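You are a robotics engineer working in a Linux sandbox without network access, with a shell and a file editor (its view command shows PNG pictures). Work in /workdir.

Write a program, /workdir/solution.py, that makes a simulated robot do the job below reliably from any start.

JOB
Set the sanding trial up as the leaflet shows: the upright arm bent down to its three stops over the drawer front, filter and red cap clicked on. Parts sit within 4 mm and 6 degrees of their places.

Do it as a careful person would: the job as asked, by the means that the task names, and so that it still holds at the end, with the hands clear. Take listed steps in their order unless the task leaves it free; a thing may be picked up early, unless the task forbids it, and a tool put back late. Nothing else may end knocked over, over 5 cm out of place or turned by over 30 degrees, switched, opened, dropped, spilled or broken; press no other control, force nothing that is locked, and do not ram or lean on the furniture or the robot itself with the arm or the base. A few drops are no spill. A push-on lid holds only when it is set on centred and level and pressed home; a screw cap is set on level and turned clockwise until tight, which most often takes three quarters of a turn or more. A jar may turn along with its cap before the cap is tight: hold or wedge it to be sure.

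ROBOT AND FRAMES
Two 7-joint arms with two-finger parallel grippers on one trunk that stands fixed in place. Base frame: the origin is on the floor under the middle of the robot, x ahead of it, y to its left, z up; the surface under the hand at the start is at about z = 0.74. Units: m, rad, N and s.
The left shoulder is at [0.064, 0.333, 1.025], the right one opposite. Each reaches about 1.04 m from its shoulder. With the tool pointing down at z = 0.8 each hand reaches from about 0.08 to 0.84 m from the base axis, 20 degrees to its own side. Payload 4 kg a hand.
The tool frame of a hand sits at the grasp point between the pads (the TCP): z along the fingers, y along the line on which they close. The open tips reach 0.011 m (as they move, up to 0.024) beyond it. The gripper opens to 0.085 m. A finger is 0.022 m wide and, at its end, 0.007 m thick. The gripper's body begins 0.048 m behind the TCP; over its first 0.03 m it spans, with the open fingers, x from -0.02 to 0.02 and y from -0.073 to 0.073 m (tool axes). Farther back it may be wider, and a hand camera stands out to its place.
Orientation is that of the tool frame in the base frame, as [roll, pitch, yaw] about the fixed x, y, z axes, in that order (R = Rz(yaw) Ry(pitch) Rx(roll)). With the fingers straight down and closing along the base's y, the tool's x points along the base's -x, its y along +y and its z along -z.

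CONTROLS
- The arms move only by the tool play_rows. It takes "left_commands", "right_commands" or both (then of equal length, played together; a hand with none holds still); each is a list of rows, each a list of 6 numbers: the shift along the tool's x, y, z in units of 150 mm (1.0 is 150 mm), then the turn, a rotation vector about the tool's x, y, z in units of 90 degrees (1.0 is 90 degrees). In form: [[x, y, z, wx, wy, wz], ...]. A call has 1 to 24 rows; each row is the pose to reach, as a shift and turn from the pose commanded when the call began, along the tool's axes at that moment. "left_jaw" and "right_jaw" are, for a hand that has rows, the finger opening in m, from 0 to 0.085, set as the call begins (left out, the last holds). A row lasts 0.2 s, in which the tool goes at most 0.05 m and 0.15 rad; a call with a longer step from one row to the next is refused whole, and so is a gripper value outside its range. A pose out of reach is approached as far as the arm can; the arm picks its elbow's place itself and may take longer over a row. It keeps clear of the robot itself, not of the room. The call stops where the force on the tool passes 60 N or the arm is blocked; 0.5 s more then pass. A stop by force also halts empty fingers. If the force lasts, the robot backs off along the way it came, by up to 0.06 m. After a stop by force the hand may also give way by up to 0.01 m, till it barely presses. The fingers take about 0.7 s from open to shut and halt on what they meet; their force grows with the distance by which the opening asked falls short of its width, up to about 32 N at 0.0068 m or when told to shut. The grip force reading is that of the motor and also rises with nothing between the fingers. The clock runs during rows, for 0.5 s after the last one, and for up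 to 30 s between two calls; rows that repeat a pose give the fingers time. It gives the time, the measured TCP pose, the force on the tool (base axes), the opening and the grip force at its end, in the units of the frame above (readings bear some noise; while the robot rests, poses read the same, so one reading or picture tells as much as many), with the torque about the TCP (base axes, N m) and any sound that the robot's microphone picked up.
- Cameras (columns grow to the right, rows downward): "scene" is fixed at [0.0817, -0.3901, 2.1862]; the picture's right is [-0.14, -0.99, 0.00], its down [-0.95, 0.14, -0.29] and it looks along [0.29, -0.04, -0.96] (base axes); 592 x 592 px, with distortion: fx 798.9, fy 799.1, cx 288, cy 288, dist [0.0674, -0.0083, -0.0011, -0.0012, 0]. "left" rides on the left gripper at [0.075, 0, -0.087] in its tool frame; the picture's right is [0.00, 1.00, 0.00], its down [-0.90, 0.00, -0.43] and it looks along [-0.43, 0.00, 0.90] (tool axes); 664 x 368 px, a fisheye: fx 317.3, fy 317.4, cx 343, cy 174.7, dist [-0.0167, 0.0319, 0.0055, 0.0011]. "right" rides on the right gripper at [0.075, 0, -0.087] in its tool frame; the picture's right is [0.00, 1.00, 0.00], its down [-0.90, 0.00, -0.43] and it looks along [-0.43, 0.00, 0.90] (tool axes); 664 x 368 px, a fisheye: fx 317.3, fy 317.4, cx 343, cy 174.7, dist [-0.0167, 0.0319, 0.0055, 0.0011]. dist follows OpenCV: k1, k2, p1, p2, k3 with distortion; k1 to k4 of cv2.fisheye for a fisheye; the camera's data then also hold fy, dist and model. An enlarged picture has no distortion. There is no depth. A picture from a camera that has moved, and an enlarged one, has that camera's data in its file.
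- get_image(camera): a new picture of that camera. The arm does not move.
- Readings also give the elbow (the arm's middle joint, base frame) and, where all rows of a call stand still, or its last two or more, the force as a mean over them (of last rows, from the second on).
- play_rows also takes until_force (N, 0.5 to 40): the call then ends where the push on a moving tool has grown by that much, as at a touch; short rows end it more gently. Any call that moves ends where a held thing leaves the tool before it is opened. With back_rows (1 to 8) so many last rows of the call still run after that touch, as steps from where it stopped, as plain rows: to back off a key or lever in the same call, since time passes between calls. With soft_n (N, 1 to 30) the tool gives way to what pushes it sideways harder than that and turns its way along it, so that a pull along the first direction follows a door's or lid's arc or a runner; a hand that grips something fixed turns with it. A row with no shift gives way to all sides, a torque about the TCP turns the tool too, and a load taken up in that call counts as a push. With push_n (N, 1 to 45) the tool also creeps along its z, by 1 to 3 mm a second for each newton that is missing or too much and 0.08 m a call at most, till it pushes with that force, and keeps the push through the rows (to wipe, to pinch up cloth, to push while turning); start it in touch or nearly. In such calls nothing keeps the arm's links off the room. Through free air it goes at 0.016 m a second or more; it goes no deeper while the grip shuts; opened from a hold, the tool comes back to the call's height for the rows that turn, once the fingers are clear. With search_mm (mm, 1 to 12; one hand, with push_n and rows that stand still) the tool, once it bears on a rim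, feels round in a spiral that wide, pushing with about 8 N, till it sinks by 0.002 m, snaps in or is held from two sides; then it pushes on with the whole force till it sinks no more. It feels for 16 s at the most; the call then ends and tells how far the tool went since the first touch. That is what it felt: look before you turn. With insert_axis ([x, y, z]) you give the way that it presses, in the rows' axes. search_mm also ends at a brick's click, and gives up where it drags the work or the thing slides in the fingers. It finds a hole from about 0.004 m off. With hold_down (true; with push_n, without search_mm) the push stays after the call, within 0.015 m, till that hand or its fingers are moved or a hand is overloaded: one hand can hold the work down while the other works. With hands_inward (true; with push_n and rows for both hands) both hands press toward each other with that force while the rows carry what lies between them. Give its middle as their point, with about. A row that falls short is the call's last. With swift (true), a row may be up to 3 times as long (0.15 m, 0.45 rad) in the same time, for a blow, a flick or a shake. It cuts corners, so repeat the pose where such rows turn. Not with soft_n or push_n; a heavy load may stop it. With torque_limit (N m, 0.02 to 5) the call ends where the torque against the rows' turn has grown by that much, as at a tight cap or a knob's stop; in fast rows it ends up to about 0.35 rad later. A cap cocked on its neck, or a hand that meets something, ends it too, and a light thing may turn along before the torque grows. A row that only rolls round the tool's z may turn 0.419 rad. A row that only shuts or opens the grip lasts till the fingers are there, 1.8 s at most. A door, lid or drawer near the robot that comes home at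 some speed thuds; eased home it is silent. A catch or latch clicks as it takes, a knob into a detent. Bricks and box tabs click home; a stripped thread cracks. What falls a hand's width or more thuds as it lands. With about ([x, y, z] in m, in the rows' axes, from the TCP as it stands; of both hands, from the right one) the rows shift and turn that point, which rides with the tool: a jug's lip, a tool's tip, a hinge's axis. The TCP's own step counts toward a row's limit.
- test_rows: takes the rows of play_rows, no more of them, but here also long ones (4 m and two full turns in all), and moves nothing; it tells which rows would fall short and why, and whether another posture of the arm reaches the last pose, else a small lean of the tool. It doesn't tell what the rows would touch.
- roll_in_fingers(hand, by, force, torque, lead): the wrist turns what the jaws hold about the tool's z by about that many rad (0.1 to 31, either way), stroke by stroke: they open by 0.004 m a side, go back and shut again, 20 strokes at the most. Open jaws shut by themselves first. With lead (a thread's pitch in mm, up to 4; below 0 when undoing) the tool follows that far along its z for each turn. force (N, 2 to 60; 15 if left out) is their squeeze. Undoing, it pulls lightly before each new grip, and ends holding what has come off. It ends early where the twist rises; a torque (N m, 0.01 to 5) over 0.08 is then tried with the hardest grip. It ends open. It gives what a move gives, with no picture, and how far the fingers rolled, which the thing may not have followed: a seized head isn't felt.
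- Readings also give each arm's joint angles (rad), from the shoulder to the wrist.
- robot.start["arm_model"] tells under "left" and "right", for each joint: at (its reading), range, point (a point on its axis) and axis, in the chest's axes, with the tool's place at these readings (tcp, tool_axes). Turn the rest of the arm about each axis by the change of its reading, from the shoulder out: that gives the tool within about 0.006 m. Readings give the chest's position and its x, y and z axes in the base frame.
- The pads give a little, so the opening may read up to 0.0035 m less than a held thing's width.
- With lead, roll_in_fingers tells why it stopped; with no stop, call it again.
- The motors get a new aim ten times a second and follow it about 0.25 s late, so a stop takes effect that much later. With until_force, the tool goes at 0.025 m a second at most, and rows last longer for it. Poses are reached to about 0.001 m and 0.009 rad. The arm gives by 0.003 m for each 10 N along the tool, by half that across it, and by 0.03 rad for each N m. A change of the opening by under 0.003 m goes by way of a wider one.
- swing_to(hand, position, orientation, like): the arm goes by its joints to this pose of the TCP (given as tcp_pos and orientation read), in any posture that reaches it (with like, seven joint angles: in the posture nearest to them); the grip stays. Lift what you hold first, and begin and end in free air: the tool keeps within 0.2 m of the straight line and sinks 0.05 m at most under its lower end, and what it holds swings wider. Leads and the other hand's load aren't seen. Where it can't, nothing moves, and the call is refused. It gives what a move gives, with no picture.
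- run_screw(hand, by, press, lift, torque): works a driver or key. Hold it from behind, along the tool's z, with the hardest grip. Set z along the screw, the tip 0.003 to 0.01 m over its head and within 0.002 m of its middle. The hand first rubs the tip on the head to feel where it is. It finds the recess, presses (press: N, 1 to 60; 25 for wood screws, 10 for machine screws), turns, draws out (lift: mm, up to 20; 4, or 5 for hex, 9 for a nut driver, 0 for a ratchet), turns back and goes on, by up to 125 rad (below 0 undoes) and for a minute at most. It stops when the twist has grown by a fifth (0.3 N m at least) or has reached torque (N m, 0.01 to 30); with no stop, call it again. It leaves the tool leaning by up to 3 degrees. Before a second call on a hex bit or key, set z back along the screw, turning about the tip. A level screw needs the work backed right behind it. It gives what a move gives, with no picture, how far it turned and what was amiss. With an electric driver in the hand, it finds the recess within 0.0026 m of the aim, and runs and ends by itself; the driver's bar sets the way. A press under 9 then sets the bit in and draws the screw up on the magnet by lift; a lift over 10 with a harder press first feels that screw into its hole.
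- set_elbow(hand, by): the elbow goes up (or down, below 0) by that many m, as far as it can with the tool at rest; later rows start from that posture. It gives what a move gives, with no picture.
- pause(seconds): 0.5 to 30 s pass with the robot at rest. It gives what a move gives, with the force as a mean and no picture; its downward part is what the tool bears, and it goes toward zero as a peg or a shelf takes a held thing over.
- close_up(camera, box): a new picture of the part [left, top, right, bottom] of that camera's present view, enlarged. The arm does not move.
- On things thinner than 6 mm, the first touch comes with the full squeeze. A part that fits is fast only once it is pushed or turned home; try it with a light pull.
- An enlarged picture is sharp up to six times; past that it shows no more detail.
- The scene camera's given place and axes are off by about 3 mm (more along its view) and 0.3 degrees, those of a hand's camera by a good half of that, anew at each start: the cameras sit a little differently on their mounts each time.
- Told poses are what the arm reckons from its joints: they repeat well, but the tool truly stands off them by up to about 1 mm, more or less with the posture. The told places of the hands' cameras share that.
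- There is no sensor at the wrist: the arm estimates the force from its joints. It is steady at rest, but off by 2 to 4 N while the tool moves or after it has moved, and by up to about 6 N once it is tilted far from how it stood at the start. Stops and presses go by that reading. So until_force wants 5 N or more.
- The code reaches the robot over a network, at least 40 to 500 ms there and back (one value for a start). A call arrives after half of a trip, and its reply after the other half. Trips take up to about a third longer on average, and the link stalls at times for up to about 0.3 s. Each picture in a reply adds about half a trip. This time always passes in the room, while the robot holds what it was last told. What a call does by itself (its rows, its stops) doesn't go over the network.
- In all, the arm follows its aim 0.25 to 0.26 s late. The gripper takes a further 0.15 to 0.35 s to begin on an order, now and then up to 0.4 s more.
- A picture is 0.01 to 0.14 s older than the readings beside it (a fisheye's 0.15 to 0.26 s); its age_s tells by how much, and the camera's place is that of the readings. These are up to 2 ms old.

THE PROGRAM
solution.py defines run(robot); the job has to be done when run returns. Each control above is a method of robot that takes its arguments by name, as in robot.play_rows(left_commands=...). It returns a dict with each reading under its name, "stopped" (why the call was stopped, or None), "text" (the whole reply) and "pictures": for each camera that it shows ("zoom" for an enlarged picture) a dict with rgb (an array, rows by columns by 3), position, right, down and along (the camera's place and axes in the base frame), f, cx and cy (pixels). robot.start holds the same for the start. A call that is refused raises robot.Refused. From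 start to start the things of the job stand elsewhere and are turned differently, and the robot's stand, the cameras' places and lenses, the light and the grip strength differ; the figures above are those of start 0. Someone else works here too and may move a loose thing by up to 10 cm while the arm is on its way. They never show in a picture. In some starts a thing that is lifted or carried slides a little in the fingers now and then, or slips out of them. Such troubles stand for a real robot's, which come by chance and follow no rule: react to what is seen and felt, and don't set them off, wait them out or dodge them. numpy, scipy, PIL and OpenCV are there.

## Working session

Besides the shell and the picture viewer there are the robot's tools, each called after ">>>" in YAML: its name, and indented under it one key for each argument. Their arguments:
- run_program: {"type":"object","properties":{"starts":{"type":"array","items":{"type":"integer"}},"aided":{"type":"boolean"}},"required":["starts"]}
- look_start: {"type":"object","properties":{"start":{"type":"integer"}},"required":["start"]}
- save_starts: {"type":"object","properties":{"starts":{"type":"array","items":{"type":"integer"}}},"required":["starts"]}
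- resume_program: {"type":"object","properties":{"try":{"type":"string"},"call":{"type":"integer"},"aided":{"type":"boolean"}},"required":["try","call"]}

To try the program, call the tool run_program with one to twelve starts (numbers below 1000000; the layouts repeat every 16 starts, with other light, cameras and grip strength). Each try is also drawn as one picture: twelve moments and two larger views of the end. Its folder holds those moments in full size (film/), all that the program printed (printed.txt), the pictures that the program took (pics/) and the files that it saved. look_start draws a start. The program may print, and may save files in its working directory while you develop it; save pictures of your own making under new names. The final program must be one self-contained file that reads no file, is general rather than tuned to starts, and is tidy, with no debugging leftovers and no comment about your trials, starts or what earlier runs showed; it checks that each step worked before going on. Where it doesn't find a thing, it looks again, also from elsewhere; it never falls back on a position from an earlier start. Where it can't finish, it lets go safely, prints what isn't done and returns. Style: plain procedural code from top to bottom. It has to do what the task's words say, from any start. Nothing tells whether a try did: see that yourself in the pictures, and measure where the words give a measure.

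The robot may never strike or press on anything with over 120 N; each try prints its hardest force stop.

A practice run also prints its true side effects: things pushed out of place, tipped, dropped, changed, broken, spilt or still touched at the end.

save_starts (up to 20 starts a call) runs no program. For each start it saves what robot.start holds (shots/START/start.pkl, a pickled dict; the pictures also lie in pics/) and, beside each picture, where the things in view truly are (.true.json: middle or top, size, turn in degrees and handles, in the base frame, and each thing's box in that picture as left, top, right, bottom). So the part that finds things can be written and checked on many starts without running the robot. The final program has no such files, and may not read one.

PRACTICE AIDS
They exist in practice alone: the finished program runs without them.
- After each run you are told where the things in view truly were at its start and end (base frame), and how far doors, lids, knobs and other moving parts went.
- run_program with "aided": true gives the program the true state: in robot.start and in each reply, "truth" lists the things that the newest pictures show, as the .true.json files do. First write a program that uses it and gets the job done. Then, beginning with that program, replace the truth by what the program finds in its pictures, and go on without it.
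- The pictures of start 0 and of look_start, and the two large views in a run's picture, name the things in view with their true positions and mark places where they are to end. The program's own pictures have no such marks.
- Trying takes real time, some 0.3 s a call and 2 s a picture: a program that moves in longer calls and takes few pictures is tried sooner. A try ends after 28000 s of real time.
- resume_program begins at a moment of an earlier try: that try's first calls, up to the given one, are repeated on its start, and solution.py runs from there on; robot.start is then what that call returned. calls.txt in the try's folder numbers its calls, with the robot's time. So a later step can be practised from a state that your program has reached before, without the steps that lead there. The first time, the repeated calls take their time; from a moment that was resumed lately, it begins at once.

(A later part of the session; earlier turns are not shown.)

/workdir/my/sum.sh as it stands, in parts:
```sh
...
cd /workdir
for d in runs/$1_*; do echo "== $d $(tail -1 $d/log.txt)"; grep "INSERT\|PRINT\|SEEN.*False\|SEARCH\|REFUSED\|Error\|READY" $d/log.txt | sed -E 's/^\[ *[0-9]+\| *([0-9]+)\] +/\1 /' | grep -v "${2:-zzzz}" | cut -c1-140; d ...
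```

>>> run_program:
  starts: [40,41,42,43,44,45,46,47,48,49,50,51]
  aided: true

```text
start 40: the program ran to its end; ended at 2395 s after 949 calls; force stops 0; side effects: none; picture: runs/017_start40/film.png
truly, at the start (base frame, m): bench dog middle [0.315, -0.122, 0.754], turned 46.0 degrees; bench dog middle [0.34, -0.297, 0.754], turned 87.0 degrees; bench dog middle [0.615, 0.079, 0.754], turned -164.0 degrees; bench dog middle [0.461, -0.296, 0.754], turned 74.0 degrees; back fence middle [0.545, 0.384, 0.754], turned 13.0 degrees; primed drawer front middle [0.48, 0.235, 0.761], turned 0.0 degrees; ring weight middle [0.513, -0.306, 0.746], turned -93.0 degrees; ring weight middle [0.329, -0.249, 0.746], turned 26.0 degrees; keeper cap middle [0.58, -0.229, 0.761], turned -64.0 degrees; dust filter middle [0.578, -0.167, 0.777], turned -90.0 degrees; forearm link middle [0.539, -0.102, 1.015], turned to -0.0 degrees (shut 0.0, open 90.0); sander head middle [0.451, -0.104, 1.117], turned to -0.0 degrees (shut 0.0, open 70.0); upper arm link middle [0.501, -0.102, 0.874], turned to -0.0 degrees (shut 0.0, open 20.0); trial bed middle [0.48, 0.02, 0.788], turned -90.0 degrees; trial arm kit board middle [0.48, 0.045, 0.753], turned -90.0 degrees; door rail middle [0.665, -0.302, 0.749], turned 0.0 degrees
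truly, at the end (base frame, m): bench dog middle [0.412, 0.115, 0.77], turned 80.0 degrees; bench dog middle [0.417, -0.143, 0.76], turned -66.0 degrees; bench dog middle [0.45, 0.148, 0.77], turned -169.0 degrees; bench dog middle [0.412, 0.015, 0.77], turned 87.0 degrees; back fence middle [0.488, 0.065, 0.77], turned -90.0 degrees; primed drawer front middle [0.48, 0.235, 0.761], turned 0.0 degrees; ring weight middle [0.513, -0.306, 0.746], turned -93.0 degrees; ring weight middle [0.329, -0.249, 0.746], turned 26.0 degrees; keeper cap middle [0.58, -0.229, 0.761], turned -64.0 degrees; dust filter middle [0.578, -0.167, 0.777], turned -90.0 degrees
truly, parts that move: forearm link turns from 0 (shut) to 90 (open) degrees: -0 at the start, -0 to -0 on the way, -0 at the end; sander head turns from 0 (shut) to 70 (open) degrees: -0 at the start, -0 to -0 on the way, -0 at the end; upper arm link turns from 0 (shut) to 20 (open) degrees: -0 at the start, -0 to -0 on the way, -0 at the end

start 41: the program ran to its end; ended at 1002 s after 466 calls; force stops 0; side effects: none; picture: runs/017_start41/film.png
truly, at the start (base frame, m): bench dog middle [0.645, 0.476, 0.748], turned -89.0 degrees; bench dog middle [0.624, 0.335, 0.754], turned -32.0 degrees; bench dog middle [0.269, 0.264, 0.754], turned -48.0 degrees; bench dog middle [0.481, 0.351, 0.766], turned -108.0 degrees; back fence middle [0.328, 0.861, 0.763], turned 21.0 degrees; primed drawer front middle [0.43, 0.785, 0.761], turned 0.0 degrees; ring weight middle [0.428, 0.205, 0.746], turned -44.0 degrees; ring weight middle [0.455, 0.286, 0.746], turned 166.0 degrees; keeper cap middle [0.526, 0.326, 0.761], turned 126.0 degrees; dust filter middle [0.528, 0.383, 0.777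], turned -90.0 degrees; sander head middle [0.401, 0.446, 1.117], turned to -0.0 degrees (shut 0.0, open 70.0); forearm link middle [0.488, 0.448, 1.015], turned to -0.0 degrees (shut 0.0, open 90.0); upper arm link middle [0.451, 0.448, 0.874], turned to -0.0 degrees (shut 0.0, open 20.0); trial bed middle [0.43, 0.57, 0.788], turned -90.0 degrees; trial arm kit board middle [0.43, 0.595, 0.753], turned -90.0 degrees; door rail middle [0.615, 0.172, 0.749], turned 0.0 degrees
truly, at the end (base frame, m): bench dog middle [0.362, 0.665, 0.77], turned 124.0 degrees; bench dog middle [0.4, 0.699, 0.77], turned -11.0 degrees; bench dog middle [0.362, 0.565, 0.77], turned 53.0 degrees; bench dog middle [0.4, 0.532, 0.77], turned 62.0 degrees; back fence middle [0.437, 0.615, 0.77], turned 90.0 degrees; primed drawer front middle [0.399, 0.616, 0.779], turned -90.0 degrees; ring weight middle [0.45, 0.316, 0.758], turned -13.0 degrees; ring weight middle [0.455, 0.286, 0.746], turned 166.0 degrees; keeper cap middle [0.526, 0.326, 0.761], turned 126.0 degrees; dust filter middle [0.4, 0.669, 0.861], turned -164.0 degrees; forearm link middle [0.488, 0.562, 0.915], turned to 90.0 degrees (shut 0.0, open 90.0); sander head middle [0.401, 0.618, 0.85], turned to 70.0 degrees (shut 0.0, open 70.0); upper arm link middle [0.451, 0.473, 0.87], turned to 20.0 degrees (shut 0.0, open 20.0)
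truly, parts that move: sander head turns from 0 (shut) to 70 (open) degrees: -0 at the start, -0 to 70 on the way, 70 at the end; forearm link turns from 0 (shut) to 90 (open) degrees: -0 at the start, -0 to 90 on the way, 90 at the end; upper arm link turns from 0 (shut) to 20 (open) degrees: -0 at the start, -0 to 20 on the way, 20 at the end

start 42: the program ran to its end; ended at 1107 s after 449 calls; force stops 0; side effects: none; picture: runs/017_start42/film.png
truly, at the start (base frame, m): bench dog middle [0.272, -0.327, 0.754], turned 68.0 degrees; bench dog middle [0.589, -0.214, 0.754], turned 56.0 degrees; bench dog middle [0.568, -0.165, 0.754], turned 175.0 degrees; bench dog middle [0.287, -0.137, 0.754], turned -41.0 degrees; back fence middle [0.332, 0.346, 0.748], turned 16.0 degrees; primed drawer front middle [0.43, 0.185, 0.761], turned 0.0 degrees; ring weight middle [0.269, -0.203, 0.746], turned -121.0 degrees; ring weight middle [0.453, -0.399, 0.746], turned 156.0 degrees; keeper cap middle [0.531, -0.31, 0.749], turned 12.0 degrees; dust filter middle [0.528, -0.217, 0.777], turned -90.0 degrees; sander head middle [0.401, -0.154, 1.117], turned to -0.0 degrees (shut 0.0, open 70.0); forearm link middle [0.489, -0.152, 1.015], turned to -0.0 degrees (shut 0.0, open 90.0); upper arm link middle [0.451, -0.152, 0.874], turned to -0.0 degrees (shut 0.0, open 20.0); trial bed middle [0.43, -0.03, 0.788], turned -90.0 degrees; trial arm kit board middle [0.43, -0.005, 0.753], turned -90.0 degrees; leaflet middle [0.734, 0.02, 0.873], turned -92.0 degrees
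truly, at the end (base frame, m): bench dog middle [0.363, 0.066, 0.77], turned 102.0 degrees; bench dog middle [0.4, 0.099, 0.77], turned 146.0 degrees; bench dog middle [0.363, -0.034, 0.77], turned -79.0 degrees; bench dog middle [0.4, -0.068, 0.77], turned -70.0 degrees; back fence middle [0.438, 0.015, 0.77], turned -90.0 degrees; primed drawer front middle [0.4, 0.016, 0.779], turned -90.0 degrees; ring weight middle [0.4, 0.016, 0.925], turned 164.0 degrees; ring weight middle [0.4, 0.016, 0.937], turned -114.0 degrees; keeper cap middle [0.4, 0.016, 0.953], turned 109.0 degrees; dust filter middle [0.4, 0.07, 0.861], turned -120.0 degrees
truly, parts that move: sander head turns from 0 (shut) to 70 (open) degrees: -0 at the start, -0 to 70 on the way, 70 at the end; forearm link turns from 0 (shut) to 90 (open) degrees: -0 at the start, -0 to 90 on the way, 90 at the end; upper arm link turns from 0 (shut) to 20 (open) degrees: -0 at the start, -0 to 20 on the way, 20 at the end

start 43: the program ran to its end; ended at 1001 s after 414 calls; force stops 0; side effects: none; picture: runs/017_start43/film.png
truly, at the start (base frame, m): bench dog middle [0.592, -0.261, 0.754], turned -168.0 degrees; bench dog middle [0.453, -0.362, 0.754], turned 133.0 degrees; bench dog middle [0.425, -0.327, 0.754], turned -24.0 degrees; bench dog middle [0.296, 0.027, 0.754], turned 167.0 degrees; back fence middle [0.425, 0.311, 0.754], turned 156.0 degrees; primed drawer front middle [0.43, 0.185, 0.761], turned 0.0 degrees; ring weight middle [0.462, -0.274, 0.758], turned 104.0 degrees; ring weight middle [0.267, -0.186, 0.746], turned -164.0 degrees; keeper cap middle [0.538, -0.267, 0.761], turned -90.0 degrees; dust filter middle [0.542, -0.216, 0.777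], turned -3.0 degrees; sander head middle [0.401, -0.154, 1.117], turned to -0.0 degrees (shut 0.0, open 70.0); forearm link middle [0.489, -0.152, 1.015], turned to -0.0 degrees (shut 0.0, open 90.0); upper arm link middle [0.451, -0.152, 0.874], turned to -0.0 degrees (shut 0.0, open 20.0); trial bed middle [0.43, -0.03, 0.788], turned -90.0 degrees; trial arm kit board middle [0.43, -0.005, 0.753], turned -90.0 degrees; leaflet middle [0.681, 0.106, 0.873], turned -88.0 degrees
truly, at the end (base frame, m): bench dog middle [0.363, -0.035, 0.77], turned 113.0 degrees; bench dog middle [0.4, 0.099, 0.77], turned -178.0 degrees; bench dog middle [0.362, 0.065, 0.77], turned 21.0 degrees; bench dog middle [0.4, -0.069, 0.77], turned 64.0 degrees; back fence middle [0.437, 0.015, 0.77], turned 90.0 degrees; primed drawer front middle [0.459, 0.108, 0.784], turned -48.0 degrees; ring weight middle [0.462, -0.274, 0.758], turned 104.0 degrees; ring weight middle [0.267, -0.186, 0.746], turned -164.0 degrees; keeper cap middle [0.538, -0.267, 0.761], turned -90.0 degrees; dust filter middle [0.542, -0.216, 0.777], turned -3.0 degrees
truly, parts that move: sander head turns from 0 (shut) to 70 (open) degrees: -0 at the start, -0 to -0 on the way, -0 at the end; forearm link turns from 0 (shut) to 90 (open) degrees: -0 at the start, -0 to -0 on the way, -0 at the end; upper arm link turns from 0 (shut) to 20 (open) degrees: -0 at the start, -0 to -0 on the way, -0 at the end

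start 44: the program ran to its end; ended at 1667 s after 774 calls; force stops 0; side effects: none; picture: runs/017_start44/film.png
truly, at the start (base frame, m): bench dog middle [0.555, -0.324, 0.754], turned 67.0 degrees; bench dog middle [0.315, -0.137, 0.754], turned 92.0 degrees; bench dog middle [0.352, -0.124, 0.766], turned 47.0 degrees; bench dog middle [0.338, -0.206, 0.751], turned 148.0 degrees; back fence middle [0.412, 0.381, 0.754], turned -156.0 degrees; primed drawer front middle [0.48, 0.235, 0.761], turned 0.0 degrees; ring weight middle [0.65, -0.184, 0.746], turned -110.0 degrees; ring weight middle [0.457, -0.309, 0.746], turned -97.0 degrees; keeper cap middle [0.588, -0.217, 0.761], turned -90.0 degrees; dust filter middle [0.578, -0.167, 0.777], turned -90.0 degrees; sander head middle [0.451, -0.104, 1.117], turned to -0.0 degrees (shut 0.0, open 70.0); forearm link middle [0.539, -0.102, 1.015], turned to -0.0 degrees (shut 0.0, open 90.0); door rail middle [0.665, -0.378, 0.749], turned 0.0 degrees; upper arm link middle [0.501, -0.102, 0.874], turned to -0.0 degrees (shut 0.0, open 20.0); door rail middle [0.667, -0.313, 0.749], turned -2.0 degrees; plain stile middle [0.705, -0.454, 0.749], turned 0.0 degrees
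truly, at the end (base frame, m): bench dog middle [0.45, -0.019, 0.77], turned 34.0 degrees; bench dog middle [0.45, 0.149, 0.77], turned 87.0 degrees; bench dog middle [0.412, 0.015, 0.77], turned 77.0 degrees; bench dog middle [0.413, 0.115, 0.77], turned -120.0 degrees; back fence middle [0.488, 0.065, 0.77], turned 90.0 degrees; primed drawer front middle [0.45, 0.064, 0.779], turned 90.0 degrees; ring weight middle [0.45, 0.065, 0.937], turned 158.0 degrees; ring weight middle [0.45, 0.065, 0.925], turned -54.0 degrees; keeper cap middle [0.45, 0.065, 0.953], turned -62.0 degrees; dust filter middle [0.45, 0.119, 0.861], turned -35.0 degrees
truly, parts that move: sander head turns from 0 (shut) to 70 (open) degrees: -0 at the start, -0 to 70 on the way, 70 at the end; forearm link turns from 0 (shut) to 90 (open) degrees: -0 at the start, -0 to 90 on the way, 90 at the end; upper arm link turns from 0 (shut) to 20 (open) degrees: -0 at the start, -0 to 20 on the way, 20 at the end

start 45: the program ran to its end; ended at 1309 s after 607 calls; force stops 0; side effects: none; picture: runs/017_start45/film.png
truly, at the start (base frame, m): bench dog middle [0.506, -0.063, 0.766], turned -5.0 degrees; bench dog middle [0.449, -0.212, 0.766], turned 83.0 degrees; bench dog middle [0.231, -0.144, 0.754], turned -1.0 degrees; bench dog middle [0.463, -0.26, 0.748], turned -15.0 degrees; back fence middle [0.38, 0.31, 0.767], turned 0.0 degrees; primed drawer front middle [0.38, 0.235, 0.761], turned 0.0 degrees; ring weight middle [0.21, -0.023, 0.746], turned 37.0 degrees; ring weight middle [0.331, -0.284, 0.746], turned 37.0 degrees; keeper cap middle [0.482, -0.229, 0.761], turned 90.0 degrees; dust filter middle [0.478, -0.167, 0.777], turned -90.0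 degrees; sander head middle [0.351, -0.104, 1.117], turned to -0.0 degrees (shut 0.0, open 70.0); forearm link middle [0.439, -0.102, 1.015], turned to -0.0 degrees (shut 0.0, open 90.0); upper arm link middle [0.401, -0.102, 0.874], turned to -0.0 degrees (shut 0.0, open 20.0); leaflet middle [0.702, 0.024, 0.873], turned -100.0 degrees; trial bed middle [0.38, 0.02, 0.788], turned -90.0 degrees; trial arm kit board middle [0.38, 0.045, 0.753], turned -90.0 degrees
truly, at the end (base frame, m): bench dog middle [0.35, -0.018, 0.77], turned -30.0 degrees; bench dog middle [0.313, 0.116, 0.77], turned 111.0 degrees; bench dog middle [0.313, 0.015, 0.77], turned 11.0 degrees; bench dog middle [0.35, 0.149, 0.77], turned -101.0 degrees; back fence middle [0.388, 0.066, 0.77], turned -90.0 degrees; primed drawer front middle [0.35, 0.066, 0.779], turned -90.0 degrees; ring weight middle [0.351, 0.066, 0.925], turned 5.0 degrees; ring weight middle [0.35, 0.065, 0.937], turned 122.0 degrees; keeper cap middle [0.35, 0.066, 0.952], turned 110.0 degrees; dust filter middle [0.35, 0.12, 0.861], turned 9.0 degrees
truly, parts that move: sander head turns from 0 (shut) to 70 (open) degrees: -0 at the start, -0 to 70 on the way, 70 at the end; forearm link turns from 0 (shut) to 90 (open) degrees: -0 at the start, -0 to 90 on the way, 90 at the end; upper arm link turns from 0 (shut) to 20 (open) degrees: -0 at the start, -0 to 20 on the way, 20 at the end

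start 46: the program ran to its end; ended at 1082 s after 551 calls; force stops 0; side effects: none; picture: runs/017_start46/film.png
truly, at the start (base frame, m): bench dog middle [0.632, -0.563, 0.752], turned 130.0 degrees; bench dog middle [0.312, -0.595, 0.754], turned -117.0 degrees; bench dog middle [0.372, -0.689, 0.754], turned -139.0 degrees; bench dog middle [0.312, -0.669, 0.754], turned 94.0 degrees; back fence middle [0.823, -0.201, 0.754], turned -76.0 degrees; primed drawer front middle [0.682, -0.279, 0.761], turned -45.0 degrees; ring weight middle [0.305, -0.432, 0.746], turned -61.0 degrees; ring weight middle [0.369, -0.617, 0.758], turned -144.0 degrees; keeper cap middle [0.439, -0.701, 0.761], turned 75.0 degrees; dust filter middle [0.467, -0.633, 0.777], turned -135.0 degrees; sander head middle [0.422, -0.499, 1.117], turned to -0.0 degrees (shut 0.0, open 70.0); upper arm link middle [0.459, -0.533, 0.874], turned to -0.0 degrees (shut 0.0, open 20.0); forearm link middle [0.485, -0.559, 1.015], turned to -0.0 degrees (shut 0.0, open 90.0); trial bed middle [0.53, -0.431, 0.788], turned -135.0 degrees; trial arm kit board middle [0.548, -0.414, 0.753], turned -135.0 degrees
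truly, at the end (base frame, m): bench dog middle [0.55, -0.317, 0.77], turned 101.0 degrees; bench dog middle [0.482, -0.437, 0.77], turned 34.0 degrees; bench dog middle [0.479, -0.387, 0.77], turned -36.0 degrees; bench dog middle [0.6, -0.319, 0.77], turned 169.0 degrees; back fence middle [0.568, -0.405, 0.77], turned -135.0 degrees; primed drawer front middle [0.541, -0.378, 0.779], turned -135.0 degrees; ring weight middle [0.54, -0.378, 0.937], turned -33.0 degrees; ring weight middle [0.54, -0.378, 0.925], turned -81.0 degrees; keeper cap middle [0.541, -0.378, 0.953], turned 142.0 degrees; dust filter middle [0.579, -0.34, 0.861], turned -165.0 degrees
truly, parts that move: sander head turns from 0 (shut) to 70 (open) degrees: -0 at the start, -0 to 70 on the way, 70 at the end; upper arm link turns from 0 (shut) to 20 (open) degrees: -0 at the start, -0 to 20 on the way, 20 at the end; forearm link turns from 0 (shut) to 90 (open) degrees: -0 at the start, -0 to 90 on the way, 90 at the end

start 47: the program ran to its end; ended at 903 s after 454 calls; force stops 0; side effects: none; picture: runs/017_start47/film.png
truly, at the start (base frame, m): bench dog middle [0.605, -0.257, 0.748], turned 116.0 degrees; bench dog middle [0.485, -0.293, 0.754], turned -109.0 degrees; bench dog middle [0.625, -0.153, 0.754], turned 160.0 degrees; bench dog middle [0.308, -0.038, 0.754], turned 16.0 degrees; back fence middle [0.372, 0.293, 0.76], turned 95.0 degrees; primed drawer front middle [0.48, 0.235, 0.761], turned 0.0 degrees; ring weight middle [0.711, -0.159, 0.746], turned 125.0 degrees; ring weight middle [0.407, -0.287, 0.746], turned -8.0 degrees; keeper cap middle [0.571, -0.21, 0.761], turned 56.0 degrees; dust filter middle [0.578, -0.167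, 0.777], turned -90.0 degrees; sander head middle [0.451, -0.104, 1.117], turned to -0.0 degrees (shut 0.0, open 70.0); forearm link middle [0.539, -0.102, 1.015], turned to -0.0 degrees (shut 0.0, open 90.0); upper arm link middle [0.501, -0.102, 0.874], turned to -0.0 degrees (shut 0.0, open 20.0); trial bed middle [0.48, 0.02, 0.788], turned -90.0 degrees; trial arm kit board middle [0.48, 0.045, 0.753], turned -90.0 degrees; door rail middle [0.665, -0.302, 0.749], turned 0.0 degrees
truly, at the end (base frame, m): bench dog middle [0.45, -0.018, 0.77], turned 32.0 degrees; bench dog middle [0.45, 0.149, 0.77], turned -52.0 degrees; bench dog middle [0.413, 0.115, 0.77], turned -124.0 degrees; bench dog middle [0.412, 0.016, 0.77], turned 37.0 degrees; back fence middle [0.488, 0.066, 0.77], turned -90.0 degrees; primed drawer front middle [0.45, 0.065, 0.779], turned -90.0 degrees; ring weight middle [0.45, 0.065, 0.937], turned 162.0 degrees; ring weight middle [0.45, 0.065, 0.925], turned 54.0 degrees; keeper cap middle [0.45, 0.065, 0.953], turned 89.0 degrees; dust filter middle [0.45, 0.119, 0.861], turned -120.0 degrees
truly, parts that move: sander head turns from 0 (shut) to 70 (open) degrees: -0 at the start, -0 to 70 on the way, 70 at the end; forearm link turns from 0 (shut) to 90 (open) degrees: -0 at the start, -0 to 90 on the way, 90 at the end; upper arm link turns from 0 (shut) to 20 (open) degrees: -0 at the start, -0 to 20 on the way, 20 at the end

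start 48: the program ran to its end; ended at 1254 s after 517 calls; force stops 0; side effects: none; picture: runs/017_start48/film.png
truly, at the start (base frame, m): bench dog middle [0.32, -0.552, 0.754], turned -19.0 degrees; bench dog middle [0.524, -0.841, 0.754], turned -71.0 degrees; bench dog middle [0.384, -0.542, 0.766], turned 161.0 degrees; bench dog middle [0.394, -0.781, 0.754], turned 58.0 degrees; back fence middle [0.833, -0.282, 0.754], turned 112.0 degrees; primed drawer front middle [0.718, -0.386, 0.761], turned -45.0 degrees; ring weight middle [0.268, -0.706, 0.746], turned -179.0 degrees; ring weight middle [0.435, -0.478, 0.756], turned 45.0 degrees; keeper cap middle [0.439, -0.821, 0.749], turned 43.0 degrees; dust filter middle [0.503, -0.739, 0.777], turned -135.0 degrees; sander head middle [0.457, -0.605, 1.117], turned to -0.0 degrees (shut 0.0, open 70.0); forearm link middle [0.521, -0.665, 1.015], turned to -0.0 degrees (shut 0.0, open 90.0); upper arm link middle [0.494, -0.639, 0.874], turned to -0.0 degrees (shut 0.0, open 20.0); trial bed middle [0.566, -0.538, 0.788], turned -135.0 degrees; trial arm kit board middle [0.583, -0.52, 0.753], turned -135.0 degrees
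truly, at the end (base frame, m): bench dog middle [0.635, -0.425, 0.77], turned 38.0 degrees; bench dog middle [0.518, -0.544, 0.77], turned 155.0 degrees; bench dog middle [0.514, -0.493, 0.77], turned 174.0 degrees; bench dog middle [0.585, -0.422, 0.77], turned -124.0 degrees; back fence middle [0.603, -0.511, 0.77], turned 45.0 degrees; primed drawer front middle [0.577, -0.484, 0.779], turned -135.0 degrees; ring weight middle [0.577, -0.485, 0.925], turned -134.0 degrees; ring weight middle [0.576, -0.484, 0.937], turned 45.0 degrees; keeper cap middle [0.576, -0.484, 0.953], turned -170.0 degrees; dust filter middle [0.614, -0.446, 0.861], turned -109.0 degrees
truly, parts that move: sander head turns from 0 (shut) to 70 (open) degrees: -0 at the start, -0 to 70 on the way, 70 at the end; forearm link turns from 0 (shut) to 90 (open) degrees: -0 at the start, -0 to 90 on the way, 90 at the end; upper arm link turns from 0 (shut) to 20 (open) degrees: -0 at the start, -0 to 20 on the way, 20 at the end

start 49: the program ran to its end; ended at 1069 s after 420 calls; force stops 0; side effects: none; picture: runs/017_start49/film.png
truly, at the start (base frame, m): bench dog middle [0.413, -0.234, 0.754], turned 21.0 degrees; bench dog middle [0.628, -0.309, 0.754], turned 172.0 degrees; bench dog middle [0.577, -0.256, 0.754], turned -163.0 degrees; bench dog middle [0.728, -0.075, 0.748], turned -74.0 degrees; back fence middle [0.619, 0.409, 0.748], turned 7.0 degrees; primed drawer front middle [0.562, 0.252, 0.761], turned 177.0 degrees; ring weight middle [0.566, -0.205, 0.758], turned 79.0 degrees; ring weight middle [0.471, -0.341, 0.746], turned 157.0 degrees; keeper cap middle [0.688, -0.217, 0.761], turned -90.0 degrees; dust filter middle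 [0.678, -0.167, 0.777], turned -90.0 degrees; sander head middle [0.551, -0.104, 1.117], turned to -0.0 degrees (shut 0.0, open 70.0); forearm link middle [0.639, -0.102, 1.015], turned to -0.0 degrees (shut 0.0, open 90.0); upper arm link middle [0.601, -0.102, 0.874], turned to -0.0 degrees (shut 0.0, open 20.0); trial bed middle [0.58, 0.02, 0.788], turned -90.0 degrees; trial arm kit board middle [0.58, 0.045, 0.753], turned -90.0 degrees; leaflet middle [0.879, 0.095, 0.873], turned -84.0 degrees
truly, at the end (base frame, m): bench dog middle [0.413, -0.234, 0.754], turned 21.0 degrees; bench dog middle [0.398, -0.579, 0.748], turned 136.0 degrees; bench dog middle [0.577, -0.256, 0.754], turned -163.0 degrees; bench dog middle [0.728, -0.075, 0.748], turned -74.0 degrees; back fence middle [0.588, 0.065, 0.77], turned -90.0 degrees; primed drawer front middle [0.562, 0.252, 0.761], turned 177.0 degrees; ring weight middle [0.566, -0.205, 0.758], turned 79.0 degrees; ring weight middle [0.471, -0.341, 0.746], turned 157.0 degrees; keeper cap middle [0.688, -0.217, 0.761], turned -90.0 degrees; dust filter middle [0.678, -0.167, 0.777], turned -90.0 degrees
truly, parts that move: sander head turns from 0 (shut) to 70 (open) degrees: -0 at the start, -0 to -0 on the way, -0 at the end; forearm link turns from 0 (shut) to 90 (open) degrees: -0 at the start, -0 to -0 on the way, -0 at the end; upper arm link turns from 0 (shut) to 20 (open) degrees: -0 at the start, -0 to -0 on the way, -0 at the end

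start 50: the program ran to its end; ended at 1370 s after 556 calls; force stops 0; side effects: none; picture: runs/017_start50/film.png
truly, at the start (base frame, m): bench dog middle [0.469, -0.266, 0.754], turned 136.0 degrees; bench dog middle [0.586, -0.296, 0.754], turned -30.0 degrees; bench dog middle [0.453, 0.041, 0.766], turned 172.0 degrees; bench dog middle [0.651, -0.238, 0.766], turned -4.0 degrees; back fence middle [0.445, 0.397, 0.748], turned 52.0 degrees; primed drawer front middle [0.58, 0.235, 0.761], turned 0.0 degrees; ring weight middle [0.435, -0.03, 0.752], turned -119.0 degrees; ring weight middle [0.433, -0.164, 0.752], turned 24.0 degrees; keeper cap middle [0.68, -0.269, 0.749], turned -106.0 degrees; dust filter middle [0.678, -0.167, 0.777], turned -90.0 degrees; sander head middle [0.551, -0.105, 1.117], turned to -0.0 degrees (shut 0.0, open 70.0); forearm link middle [0.639, -0.102, 1.015], turned to -0.0 degrees (shut 0.0, open 90.0); upper arm link middle [0.601, -0.102, 0.874], turned to -0.0 degrees (shut 0.0, open 20.0); trial bed middle [0.58, 0.02, 0.788], turned -90.0 degrees; trial arm kit board middle [0.58, 0.045, 0.753], turned -90.0 degrees
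truly, at the end (base frame, m): bench dog middle [0.512, 0.115, 0.77], turned 169.0 degrees; bench dog middle [0.55, -0.018, 0.77], turned 60.0 degrees; bench dog middle [0.512, 0.016, 0.77], turned -162.0 degrees; bench dog middle [0.55, 0.149, 0.77], turned 29.0 degrees; back fence middle [0.588, 0.066, 0.77], turned 90.0 degrees; primed drawer front middle [0.55, 0.066, 0.779], turned -89.0 degrees; ring weight middle [0.55, 0.066, 0.925], turned 154.0 degrees; ring weight middle [0.55, 0.066, 0.937], turned 41.0 degrees; keeper cap middle [0.55, 0.065, 0.953], turned -116.0 degrees; dust filter middle [0.55, 0.119, 0.861], turned -60.0 degrees
truly, parts that move: sander head turns from 0 (shut) to 70 (open) degrees: -0 at the start, -0 to 70 on the way, 70 at the end; forearm link turns from 0 (shut) to 90 (open) degrees: -0 at the start, -0 to 90 on the way, 90 at the end; upper arm link turns from 0 (shut) to 20 (open) degrees: -0 at the start, -0 to 20 on the way, 20 at the end

start 51: the program ran to its end; ended at 854 s after 363 calls; force stops 1, the hardest at 66 N; side effects: trial bed was pushed out of place; trial bed is still touched; picture: runs/017_start51/film.png
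truly, at the start (base frame, m): bench dog middle [0.633, -0.098, 0.754], turned 109.0 degrees; bench dog middle [0.338, 0.067, 0.754], turned 100.0 degrees; bench dog middle [0.344, 0.033, 0.754], turned -15.0 degrees; bench dog middle [0.632, -0.049, 0.754], turned 72.0 degrees; back fence middle [0.543, 0.42, 0.767], turned -28.0 degrees; primed drawer front middle [0.48, 0.335, 0.761], turned 0.0 degrees; ring weight middle [0.39, -0.217, 0.746], turned -29.0 degrees; ring weight middle [0.483, -0.204, 0.746], turned -137.0 degrees; keeper cap middle [0.588, -0.117, 0.761], turned -90.0 degrees; dust filter middle [0.578, -0.067, 0.777], turned -90.0 degrees; forearm link middle [0.539, -0.002, 1.015], turned to -0.0 degrees (shut 0.0, open 90.0); sander head middle [0.451, -0.004, 1.117], turned to -0.0 degrees (shut 0.0, open 70.0); upper arm link middle [0.501, -0.002, 0.874], turned to -0.0 degrees (shut 0.0, open 20.0); trial bed middle [0.48, 0.12, 0.788], turned -90.0 degrees; trial arm kit board middle [0.48, 0.145, 0.753], turned -90.0 degrees; door rail middle [0.665, -0.202, 0.749], turned 0.0 degrees
truly, at the end (base frame, m): bench dog middle [0.604, -0.394, 0.754], turned -154.0 degrees; bench dog middle [0.39, 0.027, 0.796], turned -52.0 degrees; bench dog middle [0.406, 0.075, 0.801], turned 168.0 degrees; bench dog middle [0.363, 0.164, 0.787], turned 79.0 degrees; back fence middle [0.322, 0.085, 0.773], turned 116.0 degrees; primed drawer front middle [0.482, 0.333, 0.761], turned 0.0 degrees; ring weight middle [0.39, -0.217, 0.746], turned -29.0 degrees; ring weight middle [0.483, -0.204, 0.746], turned -137.0 degrees; keeper cap middle [0.588, -0.117, 0.761], turned -90.0 degrees; dust filter middle [0.578, -0.067, 0.777], turned -90.0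 degrees
truly, parts that move: forearm link turns from 0 (shut) to 90 (open) degrees: -0 at the start, -0 to 90 on the way, 90 at the end; sander head turns from 0 (shut) to 70 (open) degrees: -0 at the start, -0 to 47.9 on the way, 29.7 at the end; upper arm link turns from 0 (shut) to 20 (open) degrees: -0 at the start, -0 to 20 on the way, 20 at the end
```

```bash
cd /workdir; for s in 40 41 43 49 51; do echo "== $s"; grep "DROP\|PRINT\|Error\|FREE\|NUDGE" runs/017_start$s/log.txt | sed -E 's/^\[ *[0-9]+\| *([0-9]+)\]/\1/' | cut -c1-130 | head -40; done
```

```text
== 40
401 DROP dog [ 0.2258 -0.0849  0.8564]
404 PRINT Setback: test drop
404 PRINT Setback: the dog slipped out of the fingers
578 FREE dog [ 0.1613 -0.0529  0.7606] [-0.41  0.91 -0.03]
578 NUDGE dog [ 0.1613 -0.0529  0.7606] left by [ -2.4 -22.9   0. ] tilt 52
620 FREE dog [ 0.1615 -0.0525  0.76  ] [-0.46  0.89 -0.06]
620 NUDGE dog [ 0.1615 -0.0525  0.76  ] left by [ -1.1 -23.    0. ] tilt 52
680 FREE dog [ 0.1614 -0.0524  0.7598] [-0.45  0.89 -0.07]
680 NUDGE dog [ 0.1614 -0.0524  0.7598] left by [ -1.4 -23.    0. ] tilt 52
740 FREE dog [ 0.1616 -0.0527  0.7603] [-0.44  0.9  -0.08]
740 NUDGE dog [ 0.1616 -0.0527  0.7603] left by [ -1.6 -22.9   0. ] tilt 52
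796 FREE dog [ 0.1615 -0.0524  0.76  ] [-0.45  0.89 -0.08]
796 NUDGE dog [ 0.1615 -0.0524  0.76  ] left by [ -1.4 -23.    0. ] tilt 52
850 FREE dog [ 0.1611 -0.0525  0.7607] [-0.35  0.92 -0.17]
850 NUDGE dog [ 0.1611 -0.0525  0.7607] left by [ -3.6 -22.7   0. ] tilt 52
886 FREE dog [ 0.1608 -0.0521  0.7602] [-0.42  0.91  0.04]
886 NUDGE dog [ 0.1608 -0.0521  0.7602] left by [ -2.  -22.9   0. ] tilt 52
940 FREE dog [ 0.1614 -0.0519  0.7599] [-0.43  0.9   0.06]
940 NUDGE dog [ 0.1614 -0.0519  0.7599] left by [ -1.8 -22.9   0. ] tilt 52
1005 FREE dog [ 0.1615 -0.0524  0.7598] [-0.44  0.89 -0.07]
1005 NUDGE dog [ 0.1615 -0.0524  0.7598] left by [ -1.4 -23.    0. ] tilt 52
1060 FREE dog [ 0.1613 -0.0525  0.76  ] [-0.45  0.89 -0.07]
1060 NUDGE dog [ 0.1613 -0.0525  0.76  ] left by [ -1.4 -23.    0. ] tilt 52
1134 FREE dog [ 0.1616 -0.0525  0.7598] [-0.44  0.89 -0.05]
1134 NUDGE dog [ 0.1616 -0.0525  0.7598] left by [ -1.5 -23.    0. ] tilt 52
1200 FREE dog [ 0.1617 -0.0525  0.7601] [-0.44  0.9  -0.06]
1200 NUDGE dog [ 0.1617 -0.0525  0.7601] right by [ -0.9 -13.    0. ] tilt 47
1241 FREE dog [ 0.1606 -0.057   0.7594] [-0.38  0.92  0.02]
1274 PRINT Setback: the dog could not be reached
1293 FREE dog [ 0.161  -0.057   0.7592] [-0.39  0.92  0.03]
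1319 PRINT Setback: the dog could not be reached
1353 FREE dog [ 0.1608 -0.0569  0.7595] [-0.42  0.91  0.03]
1384 PRINT Setback: the dog could not be reached
1418 FREE dog [ 0.1608 -0.0569  0.7594] [-0.41  0.91  0.01]
1454 PRINT Setback: the dog could not be reached
1488 FREE dog [ 0.1604 -0.0568  0.7598] [-0.4   0.91  0.04]
1488 NUDGE dog [ 0.1604 -0.0568  0.7598] left by [ -1.4 -12.9   0. ] tilt 52
1554 FREE dog [ 0.1605 -0.0569  0.7598] [-0.42  0.91  0.01]
1592 PRINT Setback: the dog could not be reached
1626 FREE dog [ 0.1611 -0.057   0.7598] [-0.41  0.91  0.01]
== 41
202 DROP fence [-0.0986  0.039   0.8506]
206 PRINT Setback: test drop
206 PRINT Setback: the fence slipped out of the fingers
379 DROP dog [0.1237 0.2293 0.8907]
382 PRINT Setback: test drop
382 PRINT Setback: the dog slipped out of the fingers
592 DROP drawer front [-0.1756  0.0037  0.8409]
596 PRINT Setback: test drop
596 PRINT Setback: the drawer front slipped out of the fingers
754 DROP filter [0.0692 0.2107 0.9038]
758 PRINT Setback: test drop
758 PRINT Setback: the filter slipped out of the fingers
865 DROP ring [0.2714 0.0221 0.9092]
869 PRINT Setback: test drop
869 PRINT Setback: the ring slipped out of the fingers
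996 PRINT Setback: a ring is nowhere to be seen
1002 PRINT Not done: ring, cap
== 43
278 DROP fence [-0.2589  0.0488  0.8503]
281 PRINT Setback: test drop
281 PRINT Setback: the fence slipped out of the fingers
402 PRINT Setback: the fence is not between the fingers
823 DROP drawer front [-0.148   0.0301  0.8408]
826 PRINT Setback: test drop
826 PRINT Setback: the drawer front slipped out of the fingers
988 PRINT Setback: a drawer front is nowhere to be seen
1001 PRINT Not done: drawer front, bending the arm, filter, ring, cap
== 49
400 PRINT Setback: the fence does not sit well in the fingers
445 PRINT Setback: the fence has not stayed where it was let go
504 DROP fence [-0.077   0.0464  0.8387]
508 PRINT Setback: test drop
508 PRINT Setback: the fence slipped out of the fingers
618 PRINT Setback: the fence is not between the fingers
752 PRINT Setback: the fence slipped out of the fingers
939 PRINT Setback: a swing fell short (stopped (right hand): the held thing left the tool; the commanded pose is now the measured 
939 PRINT Setback: the dog slipped out of the fingers
1065 PRINT Setback: a dog is nowhere to be seen
1069 PRINT Not done: dog, drawer front, bending the arm, filter, ring, cap
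== 51
327 DROP dog [0.4542 0.1426 0.987 ]
331 PRINT Setback: test drop
331 PRINT Setback: the dog slipped out of the fingers
469 FREE dog [0.5134 0.1254 0.7469] [ 0.  0. -1.]
469 PRINT Setback: the dog cannot be gripped where it lies
593 FREE dog [0.5129 0.1249 0.747 ] [ 0.  0. -1.]
593 PRINT Setback: the dog cannot be gripped where it lies
847 PRINT Setback: a dog is nowhere to be seen
854 PRINT Not done: dog, drawer front, bending the arm, filter, ring, cap
```

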